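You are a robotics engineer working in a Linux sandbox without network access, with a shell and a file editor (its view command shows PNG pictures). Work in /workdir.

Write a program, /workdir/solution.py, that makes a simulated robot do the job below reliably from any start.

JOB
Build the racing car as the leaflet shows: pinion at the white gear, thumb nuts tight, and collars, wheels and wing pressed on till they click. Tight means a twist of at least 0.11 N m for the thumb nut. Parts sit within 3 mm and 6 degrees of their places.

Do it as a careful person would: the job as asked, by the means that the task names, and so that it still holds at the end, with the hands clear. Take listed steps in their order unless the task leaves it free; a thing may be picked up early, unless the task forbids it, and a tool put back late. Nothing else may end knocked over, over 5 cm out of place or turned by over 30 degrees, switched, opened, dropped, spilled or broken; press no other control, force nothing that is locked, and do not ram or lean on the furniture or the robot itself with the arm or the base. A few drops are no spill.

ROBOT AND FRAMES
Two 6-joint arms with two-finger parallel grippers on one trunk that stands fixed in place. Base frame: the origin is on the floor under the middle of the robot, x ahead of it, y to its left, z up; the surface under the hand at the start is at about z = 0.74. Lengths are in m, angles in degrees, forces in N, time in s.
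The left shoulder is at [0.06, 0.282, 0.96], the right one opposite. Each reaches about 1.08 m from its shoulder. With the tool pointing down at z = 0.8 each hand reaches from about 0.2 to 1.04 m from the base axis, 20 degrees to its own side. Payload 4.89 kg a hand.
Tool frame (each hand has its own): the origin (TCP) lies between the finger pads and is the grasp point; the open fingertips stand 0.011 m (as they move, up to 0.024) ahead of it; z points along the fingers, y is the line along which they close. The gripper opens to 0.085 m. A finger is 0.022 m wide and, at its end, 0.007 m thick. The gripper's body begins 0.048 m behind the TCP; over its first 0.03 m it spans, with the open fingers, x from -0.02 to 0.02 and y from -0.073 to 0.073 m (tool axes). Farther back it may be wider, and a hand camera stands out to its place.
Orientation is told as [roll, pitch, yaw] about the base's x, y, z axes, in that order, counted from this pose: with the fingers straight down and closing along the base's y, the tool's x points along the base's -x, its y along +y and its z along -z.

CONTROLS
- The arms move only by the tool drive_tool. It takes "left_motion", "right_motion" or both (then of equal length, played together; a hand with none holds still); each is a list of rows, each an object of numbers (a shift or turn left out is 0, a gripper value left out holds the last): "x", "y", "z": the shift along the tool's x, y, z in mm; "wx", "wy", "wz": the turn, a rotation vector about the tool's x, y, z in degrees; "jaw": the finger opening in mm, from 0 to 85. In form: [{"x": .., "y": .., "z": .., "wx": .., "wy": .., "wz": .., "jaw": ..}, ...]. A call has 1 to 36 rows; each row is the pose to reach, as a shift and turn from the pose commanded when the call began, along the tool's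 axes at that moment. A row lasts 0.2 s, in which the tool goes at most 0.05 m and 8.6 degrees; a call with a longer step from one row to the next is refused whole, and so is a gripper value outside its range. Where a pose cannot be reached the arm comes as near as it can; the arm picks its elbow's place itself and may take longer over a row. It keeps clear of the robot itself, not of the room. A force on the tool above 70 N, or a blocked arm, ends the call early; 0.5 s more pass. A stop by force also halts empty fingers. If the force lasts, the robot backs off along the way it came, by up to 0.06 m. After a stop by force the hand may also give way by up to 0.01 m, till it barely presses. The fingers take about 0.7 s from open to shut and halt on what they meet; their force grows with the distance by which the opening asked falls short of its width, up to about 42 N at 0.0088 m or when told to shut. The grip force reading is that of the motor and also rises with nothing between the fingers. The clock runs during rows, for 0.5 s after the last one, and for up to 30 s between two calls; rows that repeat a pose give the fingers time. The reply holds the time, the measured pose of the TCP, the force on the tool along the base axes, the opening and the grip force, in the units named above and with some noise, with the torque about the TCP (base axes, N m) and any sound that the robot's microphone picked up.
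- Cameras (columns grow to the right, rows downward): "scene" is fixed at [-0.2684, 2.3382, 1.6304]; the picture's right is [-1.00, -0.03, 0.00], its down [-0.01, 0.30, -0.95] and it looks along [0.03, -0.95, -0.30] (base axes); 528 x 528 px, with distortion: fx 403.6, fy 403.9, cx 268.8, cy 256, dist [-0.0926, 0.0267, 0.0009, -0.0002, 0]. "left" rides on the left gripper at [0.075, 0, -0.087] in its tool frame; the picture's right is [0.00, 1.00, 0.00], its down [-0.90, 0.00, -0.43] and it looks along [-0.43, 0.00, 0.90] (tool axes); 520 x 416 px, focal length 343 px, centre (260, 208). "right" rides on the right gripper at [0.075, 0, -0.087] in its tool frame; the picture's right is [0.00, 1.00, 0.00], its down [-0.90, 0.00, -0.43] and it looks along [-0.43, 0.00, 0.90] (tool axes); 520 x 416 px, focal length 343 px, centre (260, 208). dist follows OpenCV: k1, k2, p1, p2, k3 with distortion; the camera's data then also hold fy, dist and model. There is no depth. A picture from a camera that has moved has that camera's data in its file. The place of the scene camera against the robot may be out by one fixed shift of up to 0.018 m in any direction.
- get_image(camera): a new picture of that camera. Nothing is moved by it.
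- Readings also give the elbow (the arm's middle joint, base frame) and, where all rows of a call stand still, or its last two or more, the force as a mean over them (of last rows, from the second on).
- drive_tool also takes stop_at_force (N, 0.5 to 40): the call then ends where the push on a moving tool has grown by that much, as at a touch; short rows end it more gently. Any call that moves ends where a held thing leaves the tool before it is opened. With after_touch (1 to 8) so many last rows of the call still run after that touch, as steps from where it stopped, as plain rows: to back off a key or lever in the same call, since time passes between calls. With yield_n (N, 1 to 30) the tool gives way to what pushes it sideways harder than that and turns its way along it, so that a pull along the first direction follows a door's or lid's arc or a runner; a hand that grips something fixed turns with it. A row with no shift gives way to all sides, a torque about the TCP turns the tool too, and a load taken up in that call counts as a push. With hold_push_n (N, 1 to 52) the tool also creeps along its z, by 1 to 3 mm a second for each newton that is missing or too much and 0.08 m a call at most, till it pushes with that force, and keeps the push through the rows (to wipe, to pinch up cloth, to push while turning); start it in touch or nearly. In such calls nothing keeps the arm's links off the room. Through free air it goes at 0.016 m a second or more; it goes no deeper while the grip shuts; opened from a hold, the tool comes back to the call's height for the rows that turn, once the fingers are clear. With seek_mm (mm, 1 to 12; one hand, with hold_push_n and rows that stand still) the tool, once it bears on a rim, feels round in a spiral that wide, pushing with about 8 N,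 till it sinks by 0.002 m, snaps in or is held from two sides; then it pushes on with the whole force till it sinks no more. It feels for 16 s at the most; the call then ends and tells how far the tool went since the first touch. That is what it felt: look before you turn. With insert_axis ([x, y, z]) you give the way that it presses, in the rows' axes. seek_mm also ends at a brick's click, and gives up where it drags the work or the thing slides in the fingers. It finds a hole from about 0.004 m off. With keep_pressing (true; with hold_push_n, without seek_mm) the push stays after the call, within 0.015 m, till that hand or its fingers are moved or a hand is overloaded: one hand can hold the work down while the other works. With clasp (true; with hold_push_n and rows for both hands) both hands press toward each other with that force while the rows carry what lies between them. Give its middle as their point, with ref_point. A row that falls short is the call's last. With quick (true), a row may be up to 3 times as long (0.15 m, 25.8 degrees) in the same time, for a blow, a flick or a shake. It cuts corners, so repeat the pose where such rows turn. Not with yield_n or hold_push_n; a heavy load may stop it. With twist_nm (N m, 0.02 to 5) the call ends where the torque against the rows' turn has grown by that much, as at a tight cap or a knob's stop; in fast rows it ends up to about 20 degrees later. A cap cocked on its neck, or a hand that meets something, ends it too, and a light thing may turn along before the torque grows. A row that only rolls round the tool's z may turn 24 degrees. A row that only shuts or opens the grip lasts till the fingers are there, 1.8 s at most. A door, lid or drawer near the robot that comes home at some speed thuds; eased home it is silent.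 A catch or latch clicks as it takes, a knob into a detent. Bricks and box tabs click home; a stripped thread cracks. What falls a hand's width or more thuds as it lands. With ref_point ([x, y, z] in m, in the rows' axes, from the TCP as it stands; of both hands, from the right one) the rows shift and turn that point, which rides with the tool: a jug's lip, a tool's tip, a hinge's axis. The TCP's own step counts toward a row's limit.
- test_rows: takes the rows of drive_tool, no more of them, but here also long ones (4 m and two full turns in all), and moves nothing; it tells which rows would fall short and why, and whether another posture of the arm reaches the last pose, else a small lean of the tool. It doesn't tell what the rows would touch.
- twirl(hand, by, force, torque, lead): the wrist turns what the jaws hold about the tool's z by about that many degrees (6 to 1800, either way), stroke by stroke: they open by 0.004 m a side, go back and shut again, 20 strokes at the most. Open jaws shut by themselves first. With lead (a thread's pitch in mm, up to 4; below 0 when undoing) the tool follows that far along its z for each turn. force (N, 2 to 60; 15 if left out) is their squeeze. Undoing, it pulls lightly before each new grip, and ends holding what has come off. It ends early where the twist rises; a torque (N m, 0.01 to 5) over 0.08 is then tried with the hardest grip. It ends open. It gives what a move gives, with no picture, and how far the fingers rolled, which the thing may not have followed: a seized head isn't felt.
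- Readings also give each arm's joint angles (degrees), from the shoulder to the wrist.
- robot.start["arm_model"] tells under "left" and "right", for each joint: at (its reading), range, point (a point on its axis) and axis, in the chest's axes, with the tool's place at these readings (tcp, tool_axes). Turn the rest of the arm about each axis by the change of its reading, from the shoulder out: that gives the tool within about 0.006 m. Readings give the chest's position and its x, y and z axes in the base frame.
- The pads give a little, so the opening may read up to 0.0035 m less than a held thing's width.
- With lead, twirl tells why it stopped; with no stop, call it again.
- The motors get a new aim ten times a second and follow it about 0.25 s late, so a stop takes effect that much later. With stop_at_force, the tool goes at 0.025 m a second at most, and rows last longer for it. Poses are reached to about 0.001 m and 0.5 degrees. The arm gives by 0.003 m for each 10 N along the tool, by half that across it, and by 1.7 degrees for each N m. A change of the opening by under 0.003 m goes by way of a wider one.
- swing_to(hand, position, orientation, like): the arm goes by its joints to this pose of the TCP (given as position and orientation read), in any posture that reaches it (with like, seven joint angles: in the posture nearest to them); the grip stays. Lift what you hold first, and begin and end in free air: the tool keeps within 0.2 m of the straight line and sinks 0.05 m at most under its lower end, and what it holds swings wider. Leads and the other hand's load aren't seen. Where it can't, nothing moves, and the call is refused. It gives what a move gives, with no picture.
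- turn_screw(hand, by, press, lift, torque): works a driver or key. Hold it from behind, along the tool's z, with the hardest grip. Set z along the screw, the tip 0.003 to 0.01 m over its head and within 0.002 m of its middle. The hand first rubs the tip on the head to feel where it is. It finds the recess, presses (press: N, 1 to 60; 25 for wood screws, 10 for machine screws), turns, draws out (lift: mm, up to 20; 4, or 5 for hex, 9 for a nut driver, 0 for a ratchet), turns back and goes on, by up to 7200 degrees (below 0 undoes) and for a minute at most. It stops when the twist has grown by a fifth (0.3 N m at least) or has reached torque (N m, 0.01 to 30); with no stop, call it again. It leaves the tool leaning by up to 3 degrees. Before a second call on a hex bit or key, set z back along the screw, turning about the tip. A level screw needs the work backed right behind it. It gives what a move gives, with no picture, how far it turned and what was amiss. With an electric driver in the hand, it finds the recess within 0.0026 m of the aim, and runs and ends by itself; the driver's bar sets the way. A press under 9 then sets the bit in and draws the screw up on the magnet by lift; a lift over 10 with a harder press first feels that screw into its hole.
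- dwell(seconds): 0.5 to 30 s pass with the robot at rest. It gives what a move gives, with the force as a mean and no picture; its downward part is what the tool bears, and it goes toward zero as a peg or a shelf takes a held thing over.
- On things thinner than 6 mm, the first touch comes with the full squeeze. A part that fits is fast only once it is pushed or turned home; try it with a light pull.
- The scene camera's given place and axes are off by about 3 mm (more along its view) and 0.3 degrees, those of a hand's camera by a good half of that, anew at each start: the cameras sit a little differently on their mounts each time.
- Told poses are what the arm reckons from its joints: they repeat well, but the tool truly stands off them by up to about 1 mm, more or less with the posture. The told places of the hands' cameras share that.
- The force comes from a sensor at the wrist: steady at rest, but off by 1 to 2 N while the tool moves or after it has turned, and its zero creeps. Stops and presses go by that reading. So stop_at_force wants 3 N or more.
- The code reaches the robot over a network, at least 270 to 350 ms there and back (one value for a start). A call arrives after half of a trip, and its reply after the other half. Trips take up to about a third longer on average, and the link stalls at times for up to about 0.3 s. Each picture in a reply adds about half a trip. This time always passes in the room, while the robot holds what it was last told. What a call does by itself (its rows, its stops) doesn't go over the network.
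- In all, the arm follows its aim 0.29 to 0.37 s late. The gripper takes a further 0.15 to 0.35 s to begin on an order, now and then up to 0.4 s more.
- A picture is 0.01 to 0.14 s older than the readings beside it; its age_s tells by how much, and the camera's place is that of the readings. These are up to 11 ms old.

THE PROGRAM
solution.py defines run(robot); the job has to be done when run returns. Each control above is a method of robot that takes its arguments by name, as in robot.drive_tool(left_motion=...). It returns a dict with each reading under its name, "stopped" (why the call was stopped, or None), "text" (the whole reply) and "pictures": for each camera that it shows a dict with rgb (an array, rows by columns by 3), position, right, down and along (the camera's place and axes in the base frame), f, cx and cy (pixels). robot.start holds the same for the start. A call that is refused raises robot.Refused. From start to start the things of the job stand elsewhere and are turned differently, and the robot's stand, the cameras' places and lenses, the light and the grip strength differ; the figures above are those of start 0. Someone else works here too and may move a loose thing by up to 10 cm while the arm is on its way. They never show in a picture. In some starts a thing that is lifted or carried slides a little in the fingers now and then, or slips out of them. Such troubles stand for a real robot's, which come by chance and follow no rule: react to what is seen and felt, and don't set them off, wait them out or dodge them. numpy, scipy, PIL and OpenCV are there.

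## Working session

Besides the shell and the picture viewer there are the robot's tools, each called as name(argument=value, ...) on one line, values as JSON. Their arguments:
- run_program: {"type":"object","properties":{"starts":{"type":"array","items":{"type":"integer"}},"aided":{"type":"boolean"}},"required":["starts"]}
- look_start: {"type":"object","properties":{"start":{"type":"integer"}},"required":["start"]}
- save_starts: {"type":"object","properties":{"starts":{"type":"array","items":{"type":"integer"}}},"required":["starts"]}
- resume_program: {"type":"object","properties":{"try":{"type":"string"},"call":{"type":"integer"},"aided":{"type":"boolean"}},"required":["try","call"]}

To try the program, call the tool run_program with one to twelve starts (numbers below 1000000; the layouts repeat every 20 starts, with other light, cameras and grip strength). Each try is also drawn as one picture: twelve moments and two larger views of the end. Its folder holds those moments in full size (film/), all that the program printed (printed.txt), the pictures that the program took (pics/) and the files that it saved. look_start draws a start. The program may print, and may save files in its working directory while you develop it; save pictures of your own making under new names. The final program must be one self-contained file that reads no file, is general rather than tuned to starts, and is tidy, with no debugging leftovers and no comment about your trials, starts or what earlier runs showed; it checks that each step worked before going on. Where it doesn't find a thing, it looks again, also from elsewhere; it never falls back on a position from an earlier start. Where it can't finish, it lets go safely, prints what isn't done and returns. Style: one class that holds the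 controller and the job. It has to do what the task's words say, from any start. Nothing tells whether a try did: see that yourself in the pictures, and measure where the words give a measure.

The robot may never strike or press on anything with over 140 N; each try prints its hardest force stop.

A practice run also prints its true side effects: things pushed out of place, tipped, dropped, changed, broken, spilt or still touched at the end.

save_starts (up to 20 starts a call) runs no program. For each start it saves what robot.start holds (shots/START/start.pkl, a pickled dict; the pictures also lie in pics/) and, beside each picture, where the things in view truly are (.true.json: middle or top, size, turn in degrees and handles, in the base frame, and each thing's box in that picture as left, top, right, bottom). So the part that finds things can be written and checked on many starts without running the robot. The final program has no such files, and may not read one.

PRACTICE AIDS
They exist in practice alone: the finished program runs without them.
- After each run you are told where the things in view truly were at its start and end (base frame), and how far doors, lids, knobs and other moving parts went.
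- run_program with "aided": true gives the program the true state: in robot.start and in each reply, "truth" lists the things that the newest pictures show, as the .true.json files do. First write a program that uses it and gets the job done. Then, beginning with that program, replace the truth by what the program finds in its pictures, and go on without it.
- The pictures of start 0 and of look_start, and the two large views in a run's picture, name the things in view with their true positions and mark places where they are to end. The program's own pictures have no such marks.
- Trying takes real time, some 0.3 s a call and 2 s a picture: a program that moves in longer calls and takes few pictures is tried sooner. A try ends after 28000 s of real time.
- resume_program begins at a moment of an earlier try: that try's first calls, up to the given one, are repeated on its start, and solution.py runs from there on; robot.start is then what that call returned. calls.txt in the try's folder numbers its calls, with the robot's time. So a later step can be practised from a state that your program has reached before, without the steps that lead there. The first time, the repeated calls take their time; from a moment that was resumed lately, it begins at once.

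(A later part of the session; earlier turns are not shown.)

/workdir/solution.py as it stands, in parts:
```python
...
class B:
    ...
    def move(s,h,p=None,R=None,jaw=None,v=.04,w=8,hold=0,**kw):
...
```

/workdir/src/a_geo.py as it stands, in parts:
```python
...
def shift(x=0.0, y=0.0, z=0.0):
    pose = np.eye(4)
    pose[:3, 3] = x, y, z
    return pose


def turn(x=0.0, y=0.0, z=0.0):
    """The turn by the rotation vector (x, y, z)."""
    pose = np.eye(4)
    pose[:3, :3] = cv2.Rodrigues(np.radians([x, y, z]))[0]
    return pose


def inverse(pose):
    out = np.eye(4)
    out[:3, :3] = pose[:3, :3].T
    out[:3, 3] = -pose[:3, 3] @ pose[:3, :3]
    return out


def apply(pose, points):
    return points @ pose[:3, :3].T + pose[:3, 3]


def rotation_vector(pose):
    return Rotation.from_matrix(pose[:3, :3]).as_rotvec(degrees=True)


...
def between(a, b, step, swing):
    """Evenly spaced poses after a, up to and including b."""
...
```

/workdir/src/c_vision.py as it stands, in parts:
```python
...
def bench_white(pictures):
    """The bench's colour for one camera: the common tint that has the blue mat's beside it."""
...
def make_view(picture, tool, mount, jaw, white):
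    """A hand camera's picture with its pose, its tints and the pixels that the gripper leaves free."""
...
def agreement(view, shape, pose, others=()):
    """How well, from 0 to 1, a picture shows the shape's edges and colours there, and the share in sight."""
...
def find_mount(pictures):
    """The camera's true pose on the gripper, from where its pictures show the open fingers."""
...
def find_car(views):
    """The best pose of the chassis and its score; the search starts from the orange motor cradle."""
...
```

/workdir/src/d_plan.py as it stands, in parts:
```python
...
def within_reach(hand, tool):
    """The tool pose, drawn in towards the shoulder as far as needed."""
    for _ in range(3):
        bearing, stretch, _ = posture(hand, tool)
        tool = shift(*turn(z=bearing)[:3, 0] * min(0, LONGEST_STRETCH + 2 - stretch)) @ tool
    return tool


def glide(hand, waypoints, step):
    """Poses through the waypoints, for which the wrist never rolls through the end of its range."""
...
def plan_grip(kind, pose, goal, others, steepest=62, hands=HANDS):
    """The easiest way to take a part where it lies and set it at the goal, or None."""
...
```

```bash
cd /workdir && cat > src/e_job.py <<'E'
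# ---------------------------------------------------------------- the job

class CarBuilder:
    """Drives the two arms through the leaflet's steps."""

    def __init__(self, robot):
        self.robot = robot
        self.state = robot.start
        self.cameras = {}
        self.car = None
        self.parts = []

    def tool(self, hand):
        pose = shift(*np.multiply(self.state[hand + "_position"], 1000))
        pose[:3, :3] = Rotation.from_euler("xyz", self.state[hand + "_orientation"], degrees=True).as_matrix()
        return pose @ DOWN

    def jaw(self, hand):
        return self.state[hand + "_gripper_width"] * 1000

    def call(self, control, **arguments):
        self.state = getattr(self.robot, control)(**arguments)

    def drive(self, hand, poses, jaw=None, **options):
        for start in range(0, len(poses), 36):
            moves = inverse(self.tool(hand)) @ np.array(poses[start:start + 36])
            rows = [dict(zip(("x", "y", "z", "wx", "wy", "wz"), map(float, (*move[:3, 3], *rotation_vector(move)))),
                         **({} if jaw is None else {"jaw": float(jaw)})) for move in moves]
            self.call("drive_tool", **{hand + "_motion": rows}, **options)
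            if self.state["stopped"]:
                return False
        return True

    def line(self, hand, goal, step=30, jaw=None, **options):
        return self.drive(hand, between(self.tool(hand), goal, step, 7) + [goal], jaw, **options)

    def set_jaw(self, hand, jaw):
        self.drive(hand, [self.tool(hand)] * 2, jaw)

    def things(self, without=None):
        return ([(shape, self.car) for shape in (CHASSIS, STAND, LEAFLET)]
                + [(part.kind.shape, part.pose) for part in self.parts if part is not without])

    def travel(self, hand, goal, jaw=None, level=885):
        here = self.tool(hand)
        ends = [within_reach(hand, shift(z=max(0, level - pose[2, 3])) @ pose) for pose in (here, goal)]
        return self.drive(hand, glide(hand, [here, *ends, goal], 40) + [goal], jaw)

    def photo(self, hand):
        return self.robot.get_image(camera=hand)["pictures"][hand]

    def look(self, hand):
        mount, white = self.cameras[hand]
        return make_view(self.photo(hand), self.tool(hand), mount, self.jaw(hand), white)

    def park(self, hand):
        goal = shift(380, 470 * SIDES[hand], 1040) @ DOWN
        if gap(self.tool(hand), goal)[0] > 20:
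            self.travel(hand, goal, OPEN)

    def survey(self):
        views = []
        for hand in HANDS:
            shots = [(self.robot.start["pictures"][hand], self.tool(hand))]
            for x, y, z, pitch in ((720, 300, 1080, -15), (640, 280, 1060, 0), (420, 230, 1060, 0)):
                self.travel(hand, shift(x, y * SIDES[hand], z) @ turn(y=pitch) @ DOWN)
                shots.append((self.photo(hand), self.tool(hand)))
            pictures = [picture for picture, _ in shots]
            mount, white = self.cameras[hand] = find_mount(pictures[1:]), bench_white(pictures)
            views += [make_view(picture, tool, mount, OPEN, white) for picture, tool in shots]
            self.park(hand)
        _, self.car = find_car(views)
        return views


def run(robot):
    CarBuilder(robot).build()
E
cat > dev_base.py <<'E'


import pickle, time, base64, zlib
np.set_printoptions(suppress=True, precision=2, linewidth=200)
KN={'electric motor':'motor','steering servo':'servo','radio receiver':'receiver','speed controller':'controller','flat battery':'battery','battery brace':'brace','foam bumper':'bumper','rear wing':'wing','thumb nut':'nut','post collar':'collar','narrow foam wheel':'narrow','wide foam wheel':'wide'}
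def six(T): return np.r_[T[:3,3],rotation_vector(T)].round(2)
class Dev(CarBuilder):
    n=0
    def call(self, control, **a):
        super().call(control, **a); self.n+=1
        h=a.get('hand') or ('left' if 'left_motion' in a else 'right'); l=self.state
        std=('position','orientation','contact_force','moment','gripper_width','grip_force','joint angles','elbow')
        ex={k:v for k,v in l.items() if k not in('pictures','truth','text','time_s','chest position','chest axes','arm_model') and not any(k==x+'_'+b for x in HANDS for b in std) and 'joints allow' not in k and 'mean force' not in k and v is not None}
        o={k:v for k,v in a.items() if 'motion' not in k}
        p=self.tool(h)[:3,3] if self.car is None else apply(inverse(self.car),self.tool(h)[:3,3])
        print(f"   #{self.n} t={l['time_s']} {control[:5]} {h[0]} {len(a.get(h+'_motion',[]))} {o or ''} p={p.round(1)} F={l[h+'_contact_force']} M={l[h+'_moment']} w={self.jaw(h):.1f} g={l[h+'_grip_force']} {ex or ''}")
    def photo(self, hand):
        r=self.robot.get_image(camera=hand); self.n+=1; self.truth=r.get('truth')
        pc=r['pictures'][hand]
        pickle.dump(dict(pic=pc,hand=hand,tool=self.tool(hand),jaw=self.jaw(hand),cameras=self.cameras,car=self.car,truth=self.truth,
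                         parts=[(p.kind.name,p.pose,p.fitted) for p in self.parts]),open(f'v{self.n:03d}.pkl','wb'))
        print(f'   #{self.n} photo {hand}')
        return pc
    def tell(self,name):
        for t in self.truth or []:
            if KN.get(t['name'])==name: print('   TRUE',name,apply(inverse(self.car),np.array(t['centre'])*1000).round(1),t['yaw'],t['tilt'],(np.array(t['foot_top_z'])*1000-PLATE_Z).round(1),{k:v for k,v in t.items() if k not in('name','centre','yaw','tilt','foot_top_z','box','size')} or '')
E
cat > dev1.py <<'E'
    def pick(self,step):
        goal=self.car@step.seat
        part=min((p for p in self.parts if p.kind is step.kind and not p.fitted),key=lambda p:gap(p.pose,goal)[0]);kind=part.kind
        print('==',kind.name)
        steep=2 if step.fastening=='screw' else 62
        g=plan_grip(kind,part.pose,goal,self.things(part),steep);h=g.hand
        self.park(HANDS[h=='left'])
        self.travel(h,within_reach(h,shift(z=70)@g.tool),OPEN)
        v=self.look(h);P=fit([v],kind.shape,part.pose,(3,3,0,0,0,4 if kind.upright[1] else 0),self.things(part),reach=5)
        print('  close',six(inverse(part.pose)@P),agreement(v,kind.shape,P,self.things(part)));part.pose=P
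        g=plan_grip(kind,part.pose,goal,self.things(part),steep,[h])
        self.line(h,g.tool@shift(z=-25),12,g.opening)
        self.line(h,g.tool,5,stop_at_force=8)
        self.set_jaw(h,0)
        self.line(h,shift(z=30)@g.tool,10)
        return part,g
    def hover(self,step,part,g):
        h=g.hand;kind=part.kind
        at=lambda car,d,ih:car@shift(*(-d*step.way))@step.seat@inverse(ih)
        self.travel(h,at(self.car,step.entry+8,g.in_hand))
        v=self.look(h);T=self.tool(h)
        P=fit([v],kind.shape,T@g.in_hand,(1,.5,.4,.3,1,.5),axes=T,reach=4)
        ih=inverse(T)@P
        oth=[(kind.shape,P)]+self.things(part)[3:]
        car=fit([v],CHASSIS,self.car,(2,2,1,.1,.1,.5),oth,reach=4)
        print('  inhand',(ih-g.in_hand)[:3,3],six(ih@inverse(g.in_hand))[3:],agreement(v,kind.shape,P),'car',car[:3,3],six(inverse(self.car)@car)[3:],agreement(v,CHASSIS,car,oth))
        self.at=lambda d:at(car,d,ih)
        self.left=lambda:round(float((self.at(0)-self.tool(h))[:3,3]@car[:3,:3]@step.way),2)
        self.axis=[float(x) for x in T[:3,:3].T@car[:3,:3]@step.way]
    def place(self,step,part,g):
        h=g.hand;kind=part.kind
        self.hover(step,part,g)
        self.line(h,self.at(step.entry+3),3,stop_at_force=5)
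        self.line(h,self.at(-3),.8,stop_at_force=4);print('  left',self.left())
        if step.fastening=='click':
            self.look(h);self.tell(kind.name)
            for f in (10,20,30,45):
                self.drive(h,[self.tool(h)]*8,hold_push_n=f,insert_axis=self.axis);print('  push',f,'left',self.left())
                if 'click' in self.state['text']: print(self.state['text']);break
        elif step.fastening=='screw':
            self.look(h);self.tell(kind.name)
            for k in range(4):
                self.call('twirl',hand=h,by=720,force=15,torque=.14,lead=.8);print('  left',self.left())
                if k==0: print(self.state['text'])
                self.look(h);self.tell(kind.name)
                if self.state['stopped'] or 'twist' in self.state['text']: break
        elif self.left()>1.5:
            self.drive(h,[self.tool(h)]*4,hold_push_n=10,seek_mm=3);print('  seek left',self.left(),self.state['text'])
        self.set_jaw(h,g.width+5)
        self.line(h,within_reach(h,self.tool(h)@shift(z=-50)),12)
        part.pose=self.car@step.seat;part.fitted=True
        v=self.look(h);P=fit([v],kind.shape,part.pose,(2,2,1,2,2,2),self.things(part),reach=4)
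        print('  seated',six(inverse(part.pose)@P),agreement(v,kind.shape,P,self.things(part)));self.tell(kind.name)
    def build(self):
        views=self.survey()
        for t in self.robot.start['truth']:
            if t['name'] in KN:
                k=KINDS[KN[t['name']]]
                T=shift(t['centre'][0]*1000,t['centre'][1]*1000)@k.upright[0]@turn(z=t['yaw'])@{'motor':shift(-5),'servo':shift(0,3),'narrow':turn(z=-90),'wide':turn(z=-90)}.get(k.name,np.eye(4))
                self.parts.append(SimpleNamespace(kind=k,pose=T,fitted=False))
        for step in STEPS:
            part,g=self.pick(step)
            if step.kind.name=='wing':
                self.travel('left',shift(450,60,1000)@turn(x=-50)@DOWN)
                for T in (shift(450,-90,950)@turn(z=90)@turn(y=-80)@DOWN,shift(420,-80,960)@turn(z=60)@turn(y=-70)@DOWN):
                    self.travel('right',T,OPEN);self.look('right')
                self.travel('left',shift(450,60,1000)@turn(x=-75)@DOWN);self.look('right');self.look('left')
                self.park('right')
            self.place(step,part,g)
        for h in HANDS: self.park(h)
def run(robot):
    Dev(robot).build()
E
cat src/[a-y]_*.py dev_base.py dev1.py > solution.py && python3 -c "import solution"
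```

```text
(no output)
```

run_program(starts=[0], aided=true)

```text
start 0: the program ran to its end; ended at 1042 s after 295 calls; force stops 0; side effects: none; picture: runs/009_start0/film.png
truly, at the start (base frame, m): electric motor middle [0.756, 0.263, 0.758], turned -116.0 degrees; steering servo middle [0.684, 0.335, 0.755], turned 44.0 degrees; radio receiver middle [0.795, 0.088, 0.747], turned 12.0 degrees; speed controller middle [0.502, -0.113, 0.75], turned 149.0 degrees; flat battery middle [0.79, -0.158, 0.749], turned 85.0 degrees; battery brace middle [0.829, -0.402, 0.746], turned 160.0 degrees; foam bumper middle [0.886, 0.304, 0.748], turned -54.0 degrees; rear wing middle [0.871, 0.166, 0.753], turned -91.0 degrees; thumb nut middle [0.719, -0.234, 0.745], turned 96.0 degrees; post collar middle [0.699, 0.216, 0.744], turned 159.0 degrees; narrow foam wheel middle [0.562, 0.131, 0.765], turned -151.0 degrees; wide foam wheel middle [0.803, 0.152, 0.765], turned -161.0 degrees; thumb nut middle [0.902, -0.321, 0.745], turned -119.0 degrees; post collar middle [0.668, -0.362, 0.744], turned -175.0 degrees; narrow foam wheel middle [0.561, -0.171, 0.765], turned -10.0 degrees; wide foam wheel middle [0.797, -0.251, 0.765], turned 10.0 degrees
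truly, at the end (base frame, m): electric motor middle [0.789, -0.045, 0.787], turned -90.0 degrees; flat battery middle [0.734, -0.04, 0.781], turned -90.0 degrees; battery brace middle [0.824, -0.416, 0.746], turned 169.0 degrees; foam bumper middle [0.587, -0.04, 0.791], turned -90.0 degrees; rear wing middle [0.84, -0.041, 0.819], turned -90.0 degrees; thumb nut middle [0.735, -0.095, 0.801], turned 123.0 degrees; narrow foam wheel middle [0.618, 0.03, 0.796], turned 180.0 degrees; wide foam wheel middle [0.813, 0.024, 0.781], turned 180.0 degrees; narrow foam wheel middle [0.617, -0.109, 0.796], turned 0.0 degrees; wide foam wheel middle [0.812, -0.105, 0.781], turned 0.0 degrees; bump stop middle [0.7, -0.498, 0.746], turned -90.0 degrees; threaded collar middle [0.7, -0.56, 0.744], turned -90.0 degrees
2] w=85.2 g=0.0 
   #283 t=1012.2 drive l 19  p=[ -0.7 123.8  97.9] F=[-0.2, -1.1, -0.2] M=[0.14, -0.02, 0.05] w=33.2 g=41.6 
   #284 photo left
  inhand [ 0.77 -0.12 -0.09] [0.01 0.45 0.04] (np.float64(0.47131615455240844), np.float64(0.8662613981762918)) car [726.24 -40.04 769.02] [ 0.   -0.   -0.26] (np.float64(0.26816621030567606), np.float64(0.16653934300993126))
   #285 t=1014.6 drive l 4 {'stop_at_force': 5} p=[  1.3 123.9  91.6] F=[-0.2, 1.0, 0.2] M=[-0.13, -0.01, -0.04] w=33.2 g=42.0 
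   #286 t=1019.8 drive l 22 {'stop_at_force': 4} p=[  0.6 124.2  77. ] F=[1.5, -1.6, 0.4] M=[0.32, -0.04, 0.12] w=33.2 g=42.1 {'stopped': "stopped in row 21 (left hand): the force on the tool changed by as much as was asked; the commanded pose now lies on the row's line, as far along as the tool got", 'heard': 'snap', 'stopped in row 21 (left hand)': "the force on the tool changed by as much as was asked; the commanded pose now lies on the row's line, as far along as the tool got"}
  left -1.56
   #287 photo left
   TRUE wing [ -0.3 128.2  54.4] -90.0 0 [41.3 68.3] 
   #288 t=1022.9 drive l 8 {'hold_push_n': 10, 'insert_axis': [-2.1645716946773322e-05, -0.24861260902199683, 0.9686029992554942]} p=[  0.5 124.4  76.8] F=[2.2, -1.1, 9.7] M=[0.35, 0.2, 0.11] w=33.2 g=41.7 
  push 10 left -1.76
   #289 t=1025.5 drive l 8 {'hold_push_n': 20, 'insert_axis': [-2.1645716946773322e-05, -0.24861260902199683, 0.9686029992554942]} p=[  0.6 126.4  74.4] F=[7.0, 0.9, 18.5] M=[0.3, 0.36, 0.08] w=33.2 g=41.2 
  push 20 left -4.16
   #290 t=1028.2 drive l 8 {'hold_push_n': 30, 'insert_axis': [-2.1645716946773322e-05, -0.24861260902199683, 0.9686029992554942]} p=[  0.5 131.3  60.2] F=[22.1, -3.1, 20.9] M=[0.19, -0.3, -0.1] w=32.8 g=42.1 
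  push 30 left -18.36
   #291 t=1030.8 drive l 8 {'hold_push_n': 45, 'insert_axis': [-2.1645716946773322e-05, -0.24861260902199683, 0.9686029992554942]} p=[  0.5 132.   41.8] F=[20.0, 1.0, 42.1] M=[0.23, 0.56, -0.04] w=34.0 g=41.7 
  push 45 left -36.76
   #292 t=1033.9 drive l 2  p=[ -0.  132.5  43.8] F=[-0.2, -0.3, -0.5] M=[0.04, -0.01, 0.0] w=36.0 g=0.1 
   #293 t=1036.1 drive l 6  p=[  0.8 110.6  62.4] F=[2.3, -0.5, -0.9] M=[0.04, 0.17, -0.03] w=36.0 g=0.4 
   #294 photo left
  seated [ 0.28  0.04  0.31 -0.01  0.29 -0.16] (np.float64(0.09442243402830097), np.float64(0.8545454545454545))
   TRUE wing [  0.7 113.2  53.4] -90.0 3 [40.3 68.3] 
   #295 t=1041.9 drive l 21  p=[-510.8 -344.7  269.9] F=[2.0, 0.2, -1.6] M=[-0.09, 0.33, -0.02] w=85.2 g=0.1
```

```bash
cd /workdir && sed -E "s/'stopped': \"stopped in row ([0-9]+) \([a-z]+ hand\): the force on the tool changed[^\"]*\"/TOUCH\1/; s/, 'stopped in row [^:]*: \"[^\"]*\"//; s/np.float64\(([0-9]\.[0-9]{1,2})[0-9]*\)/\1/g; s/'insert_axis': [^]]*\]//; s/ M=\[[^]]*\]//; s/'stop_at_force'/sf/; s/ drive//" runs/009_start0/printed.txt | grep -v -E "photo|^(left|right)_|^chest|^time_s" > /tmp/p.txt; wc /tmp/p.txt; sed -n 9,135p /tmp/p.txt | cut -c1-420
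```

```text
  386  4429 27137 /tmp/p.txt
== motor
   #15 t=28.5 l 14  p=[-307.9   29.4   78.3] F=[-0.1, 1.3, 0.0] w=85.2 g=0.0 
  close [-0.08  0.64  0.   -0.    0.   -0.17] (0.60, 1.0)
   #17 t=31.1 l 5  p=[-309.9   28.    33.6] F=[0.2, 1.1, 0.3] w=49.2 g=0.1 
   #18 t=33.5 l 7 {sf: 8} p=[-309.1   30.8    8.8] F=[0.4, -0.1, -0.1] w=49.2 g=0.1 
   #19 t=35.6 l 2  p=[-309.1   30.7    8.8] F=[-0.1, 0.3, 0.0] w=35.6 g=41.4 
   #20 t=37.4 l 4  p=[-308.2   30.4   38.5] F=[0.1, 0.0, -1.9] w=35.6 g=42.1 
   #21 t=41.0 l 13  p=[-0.1 77.5 57.9] F=[0.7, 0.2, -1.7] w=35.6 g=42.1 
  inhand [1.13 0.05 0.22] [0.   0.46 0.01] (0.52, 0.85) car [726.01 -40.11 767.85] [-0.01  0.   -0.06] (0.56, 0.39)
   #23 t=43.5 l 4 {sf: 5} p=[-0.8 77.4 52.2] F=[0.1, 0.3, -1.6] w=35.6 g=42.2 
   #24 t=48.5 l 22 {sf: 4} p=[-1.1 77.9 39.6] F=[0.6, -0.7, -0.2] w=35.6 g=42.1 {TOUCH21}
  left 0.84
   #25 t=50.1 l 2  p=[-1.  77.9 39.6] F=[0.6, -0.5, -0.3] w=39.6 g=0.1 
   #26 t=52.3 l 6  p=[-0.6 71.4 89.5] F=[-0.1, 0.0, 0.3] w=39.6 g=0.1 
  seated [-0.11  0.7   0.13  0.05  0.34 -0.2 ] (0.51, 0.97)
   TRUE motor [ 3.7 80.2 18.4] -90.0 3 [ 1.3 38.3] 
== controller
   #28 t=57.7 l 19  p=[-509.5 -345.6  272.4] F=[-1.3, -1.5, -0.1] w=85.2 g=0.1 
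   #29 t=61.6 r 14  p=[  72.6 -223.6   70.9] F=[0.2, 0.1, -1.0] w=85.2 g=0.0 
  close [ 0.07 -0.63  0.    0.    0.   -0.32] (0.57, 1.0)
   #31 t=64.2 r 5  p=[  72.8 -223.8   25. ] F=[0.7, 0.0, -0.8] w=46.0 g=0.1 
   #32 t=66.4 r 6 {sf: 8} p=[  72.3 -223.4    1.1] F=[-0.6, -0.4, 0.3] w=46.0 g=0.0 
   #33 t=68.5 r 2  p=[  72.3 -223.4    1.2] F=[-0.4, -0.3, 0.2] w=32.0 g=42.4 
   #34 t=70.3 r 4  p=[  72.7 -223.4   30.4] F=[-0.5, -0.2, -0.9] w=32.0 g=41.7 
   #35 t=74.3 r 15  p=[ 20.5 -23.9  40.3] F=[-0.3, -0.3, 0.7] w=32.0 g=42.1 
  inhand [ 0.52 -0.09  0.02] [ 0.    0.07 -0.  ] (0.23, 0.76) car [725.93 -39.51 768.58] [-0.   -0.    0.21] (0.51, 0.41)
   #37 t=76.5 r 3 {sf: 5} p=[ 20.2 -23.8  35.7] F=[-0.1, 0.9, 1.0] w=32.0 g=42.3 
   #38 t=78.4 r 13 {sf: 4} p=[ 20.3 -23.2  33.3] F=[0.1, -0.4, 0.9] w=32.0 g=42.2 {TOUCH5}
  left 4.17
   #39 t=96.1 r 4 {'hold_push_n': 10, 'seek_mm': 3} p=[ 20.2 -23.2  33.4] F=[3.6, 2.8, 6.4] w=32.0 g=41.7 {'the right tool went since the first touch': [-0.0001, 0.0, 0.0003]}
  seek left 4.27 time_s: 96.1
right joints allow a turn about the tool's z of: [150.0, -190.0]
the right tool went since the first touch: [-0.0001, 0.0, 0.0003]
   #40 t=98.3 r 2  p=[ 20.1 -23.2  33.5] F=[-0.2, 0.3, 0.1] w=36.8 g=0.1 
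   #41 t=100.6 r 6  p=[ 22.3 -24.1  79. ] F=[0.2, 0.2, -1.0] w=36.8 g=0.0 
  seated [-1.07  0.18  0.07  0.48 -0.29  0.56] (0.51, 0.87)
   TRUE controller [ 19.8 -23.8   9.4] 91.0 0 [-0.7 20.3] 
== receiver
   #43 t=105.4 r 16  p=[ 428.2 -347.7  272.1] F=[0.6, 0.2, -0.1] w=85.2 g=0.1 
   #44 t=110.0 l 18  p=[-127.8   68.2   72.4] F=[-1.3, -0.9, 0.2] w=85.2 g=0.2 
  close [-0.7  -0.54 -0.   -0.   -0.    0.09] (0.52, 1.0)
   #46 t=112.6 l 5  p=[-127.9   68.8   28.3] F=[-0.9, -1.3, 0.1] w=34.0 g=0.1 
   #47 t=115.0 l 7 {sf: 8} p=[-128.    68.8    3.6] F=[-0.5, 0.3, -0.2] w=34.0 g=0.1 
   #48 t=117.5 l 2  p=[-128.1   68.8    3.8] F=[0.0, 0.5, 0.6] w=20.0 g=41.7 
   #49 t=119.3 l 4  p=[-127.3   68.6   33.1] F=[0.5, 0.0, -0.1] w=20.0 g=42.0 
   #50 t=124.6 l 21  p=[-20.  -23.7  43.5] F=[-1.1, -1.4, 1.2] w=20.0 g=42.8 
  inhand [ 0.53 -0.13  0.06] [-0.03  0.49  0.08] (0.54, 0.58) car [725.6  -40.18 767.78] [ 0.01 -0.01 -0.  ] (0.48, 0.45)
   #52 t=127.0 l 4 {sf: 5} p=[-20.9 -23.9  36.8] F=[-1.1, -0.2, -0.5] w=20.0 g=41.2 
   #53 t=130.4 l 13 {sf: 4} p=[-20.7 -23.9  31.1] F=[0.2, -0.2, 0.1] w=20.0 g=42.0 {TOUCH13}
  left 0.2
   #54 t=132.2 l 2  p=[-20.7 -23.9  31.1] F=[0.1, 0.0, -0.3] w=24.8 g=0.1 
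   #55 t=134.4 l 6  p=[-20.7 -23.8  81. ] F=[-0.1, -0.3, -0.6] w=24.8 g=0.0 
  seated [-0.11  0.07 -0.29  0.43  0.21  0.48] (0.49, 0.86)
   TRUE receiver [-21.2 -23.9   6.4] -90.0 0 [-0.7 14.3] 
== servo
   #57 t=143.2 l 36  p=[-377.9  -43.9   75.1] F=[2.9, 2.9, -2.1] w=85.2 g=0.1 
  close [ 0.09  0.29  0.   -0.    0.   -0.94] (0.39, 1.0)
   #59 t=145.8 l 5  p=[-377.9  -44.4   29.9] F=[3.1, 2.7, -1.6] w=49.2 g=0.0 
   #60 t=148.2 l 7 {sf: 8} p=[-377.8  -44.7    4.1] F=[0.0, 0.2, 0.5] w=49.2 g=0.0 
   #61 t=150.8 l 2  p=[-377.8  -44.7    4.1] F=[0.2, 0.1, -0.2] w=36.0 g=41.2 
   #62 t=152.8 l 5  p=[-376.8  -44.3   34.5] F=[-0.3, 0.1, -0.8] w=36.0 g=41.5 
   #63 t=158.8 l 25  p=[  0.5 -58.5  46.1] F=[-1.6, -1.5, 0.7] w=36.0 g=41.5 
  inhand [ 0.06 -0.02 -0.  ] [-0.01  0.15  0.09] (0.29, 0.77) car [725.41 -40.49 768.16] [-0.   -0.    0.01] (0.45, 0.40)
   #65 t=161.0 l 3 {sf: 5} p=[  0.2 -60.1  42.1] F=[1.0, -0.4, -0.8] w=36.0 g=41.0 
   #66 t=165.8 l 17 {sf: 4} p=[ -0.2 -60.7  31.6] F=[-1.2, 1.0, 1.2] w=36.0 g=41.4 {TOUCH17}
  left -1.29
   #67 t=167.4 l 2  p=[ -0.2 -60.7  31.6] F=[-1.2, 0.9, 0.3] w=39.6 g=0.0 
   #68 t=169.6 l 6  p=[ -0.3 -60.7  81.4] F=[-0.2, 0.5, -0.8] w=39.6 g=0.1 
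  seated [-0.05 -0.41  0.09  1.81 -0.37  0.38] (0.39, 0.88)
   TRUE servo [ -0.2 -63.8  14.4] -90.0 0 [-0.7 30.3] 
== battery
   #70 t=174.9 l 18  p=[-509.7 -347.1  270.6] F=[-0.6, 0.5, -0.2] w=85.2 g=0.1 
   #71 t=179.3 r 17  p=[150.   61.1  70.7] F=[-0.5, -0.1, 2.1] w=85.2 g=0.1 
  close [ 0.57 -0.17  0.   -0.    0.   -0.26] (0.90, 1.0)
   #73 t=181.9 r 5  p=[150.   61.5  24.5] F=[-0.8, -0.2, 1.7] w=61.2 g=0.0 
   #74 t=184.1 r 6 {sf: 8} p=[150.4  62.5   0.5] F=[0.1, -0.1, 0.2] w=61.2 g=0.2 
   #75 t=186.6 r 2  p=[150.3  62.5   0.7] F=[-0.2, -0.2, 0.2] w=46.8 g=41.4 
   #76 t=188.5 r 4  p=[150.4  61.1  30.2] F=[-0.4, 0.4, -2.0] w=46.8 g=41.3 
   #77 t=196.1 r 33  p=[-33.1  25.1  41.5] F=[1.4, 0.0, -4.2] w=46.8 g=40.6 
  inhand [ 0.35 -0.12 -0.17] [ 0.01  0.1  -0.13] (0.73, 0.78) car [725.62 -39.43 768.13] [-0.02 -0.    0.17] (0.34, 0.29)
   #79 t=198.3 r 3 {sf: 5} p=[-34.3  24.8  36.8] F=[-0.4, 0.2, -1.9] w=46.8 g=41.5 
   #80 t=202.1 r 16 {sf: 4} p=[-34.4  26.2  28.3] F=[0.1, 0.1, 0.9] w=46.8 g=41.1 {TOUCH15}
  left 0.13
   #81 t=203.9 r 2  p=[-34.4  26.2  28.2] F=[0.2, 0.4, 0.3] w=52.4 g=0.0 
   #82 t=206.2 r 6  p=[-34.2  26.1  78. ] F=[0.1, 0.1, -0.7] w=52.4 g=0.0 
  seated [-1.08  0.35 -0.71  0.06  0.48  0.29] (0.75, 1.0)
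   TRUE battery [-1.3 26.1  8.4] -90.0 0 [-0.7 18.3] 
== brace
   #84 t=211.8 r 20  p=[361.9 102.3  66.9] F=[-0.3, 0.2, 2.0] w=85.2 g=0.1 
  close [-0.32 -0.85  0.    0.    0.    0.52] (0.76, 1.0)
   #86 t=214.4 r 5  p=[361.3 104.   22.1] F=[-0.5, 0.0, 2.3] w=30.4 g=0.1 
   #87 t=216.6 r 6 {sf: 8} p=[360.7 103.9  -2.3] F=[-0.4, 0.2, -0.2] w=30.4 g=0.1 
   #88 t=218.5 r 2  p=[360.6 103.9  -2.2] F=[0.3, 0.4, -0.3] w=16.0 g=41.6 
   #89 t=220.3 r 4  p=[361.1 103.9  26.9] F=[0.1, -0.1, -1.2] w=16.0 g=42.0 
   #90 t=222.6 r 22  p=[313.9  95.2 115.4] F=[-0.5, -0.2, -1.6] w=0.0 g=34.5 {'stopped': 'stopped in row 7 (right hand): the held thing left the tool; the commanded pose is now the measured one', 'stopped in row 7 (right hand)': 'the held thing left the tool; the commanded pose is now the measured one'}
  inhand [ 0.07 -0.06  0.01] [-0.   -0.04 -0.07] (np.float64(5.325698632952489e-09), 0.43) car [725.85 -40.24 768.58] [0. 0. 0.] (0.0, 0.0)
   #92 t=231.4 r 36 {sf: 5} p=[211.5  73.4  98.3] F=[0.2, -0.3, -1.1] w=0.0 g=33.8 
   #93 t=239.6 r 36 {sf: 5} p=[107.   49.7  79.5] F=[0.6, -0.5, -0.7] w=0.0 g=34.3 
   #94 t=247.9 r 36 {sf: 5} p=[ 2.6 26.3 63.2] F=[-0.1, 0.2, -0.6] w=0.0 g=34.3 
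   #95 t=249.3 r 2 {sf: 5} p=[ 0.1 25.9 62.1] F=[-0.1, -0.2, 0.5] w=0.0 g=33.4 
   #96 t=255.9 r 28 {sf: 4} p=[ 0.2 25.8 41.9] F=[-0.2, 0.4, 0.9] w=0.0 g=31.7 {TOUCH28}
  left -1.85
   #97 t=258.0 r 2  p=[ 0.2 25.8 42.1] F=[-0.2, 0.6, 1.2] w=20.8 g=0.2 
   #98 t=260.2 r 6  p=[ 0.2 25.7 91.9] F=[0.3, 0.5, -0.6] w=20.8 g=0.1 
  seated [-0.02 -0.04 -0.13 -0.27 -0.17  0.02] (0.00, 0.92)
   TRUE brace [375.7  98.4 -22.6] 169.0 0 [-27.7 -15.7] 
== nut
   #100 t=265.0 r 16  p=[193.5  -6.9  68.2] F=[-0.5, 0.2, 1.3] w=84.8 g=0.0 
  close [-0.07 -0.2   0.    0.    0.    0.  ] (0.68, 1.0)
   #102 t=267.6 r 5  p=[194.   -6.2  23.5] F=[-0.7, 0.3, 1.5] w=30.0 g=0.1 
   #103 t=270.1 r 7 {sf: 8} p=[194.2  -6.2  -1.6] F=[0.3, -0.1, -0.1] w=30.0 g=0.0 
   #104 t=272.5 r 2  p=[194.2  -6.1  -1.6] F=[0.6, -0.2, 0.3] w=17.2 g=42.4 
   #105 t=274.4 r 4  p=[194.1  -7.   28.3] F=[0.3, 0.1, -0.6] w=17.2 g=41.6 
   #106 t=277.4 r 10  p=[54.6 26.2 67.7] F=[0.2, -0.2, -0.2] w=17.2 g=41.4 
  inhand [ 0.02 -0.   -0.01] [-0.   -0.09 -0.  ] (0.47, 0.55) car [725.73 -39.38 768.52] [ 0.   -0.    0.21] (0.34, 0.30)
   #108 t=279.6 r 3 {sf: 5} p=[53.8 25.9 62.7] F=[0.0, -0.1, -0.2] w=17.2 g=41.8 
   #109 t=283.3 r 21 {sf: 4} p=[54. 26. 55.] F=[0.1, -0.2, 0.4] w=17.2 g=41.6 {TOUCH14}
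  left 5.22
   TRUE nut [54.7 25.2 33.4] 120.0 0 [29.3 39.3] 
   #111 t=336.8 twirl r 0 {'hand': 'right', 'by': 720, 'force': 15, 'torque': 0.14, 'lead': 0.8} p=[55.  26.  53.3] F=[0.2, -0.3, -0.6] w=26.4 g=0.1 {'fingers rolled': 720.0, 'strokes': 6}
  left 3.52
fingers rolled: 720.0
strokes: 6
   TRUE nut [54.7 26.2 31.4] 121.0 0 [27.3 37.3] 
   #113 t=391.7 twirl r 0 {'hand': 'right', 'by': 720, 'force': 15, 'torque': 0.14, 'lead': 0.8} p=[54.2 26.9 51.3] F=[-0.2, 0.3, -0.2] w=26.4 g=0.1 {'fingers rolled': 720.0, 'strokes': 6}
  left 1.52
   TRUE nut [54.7 26.2 29.4] 122.0 0 [25.3 35.3] 
```

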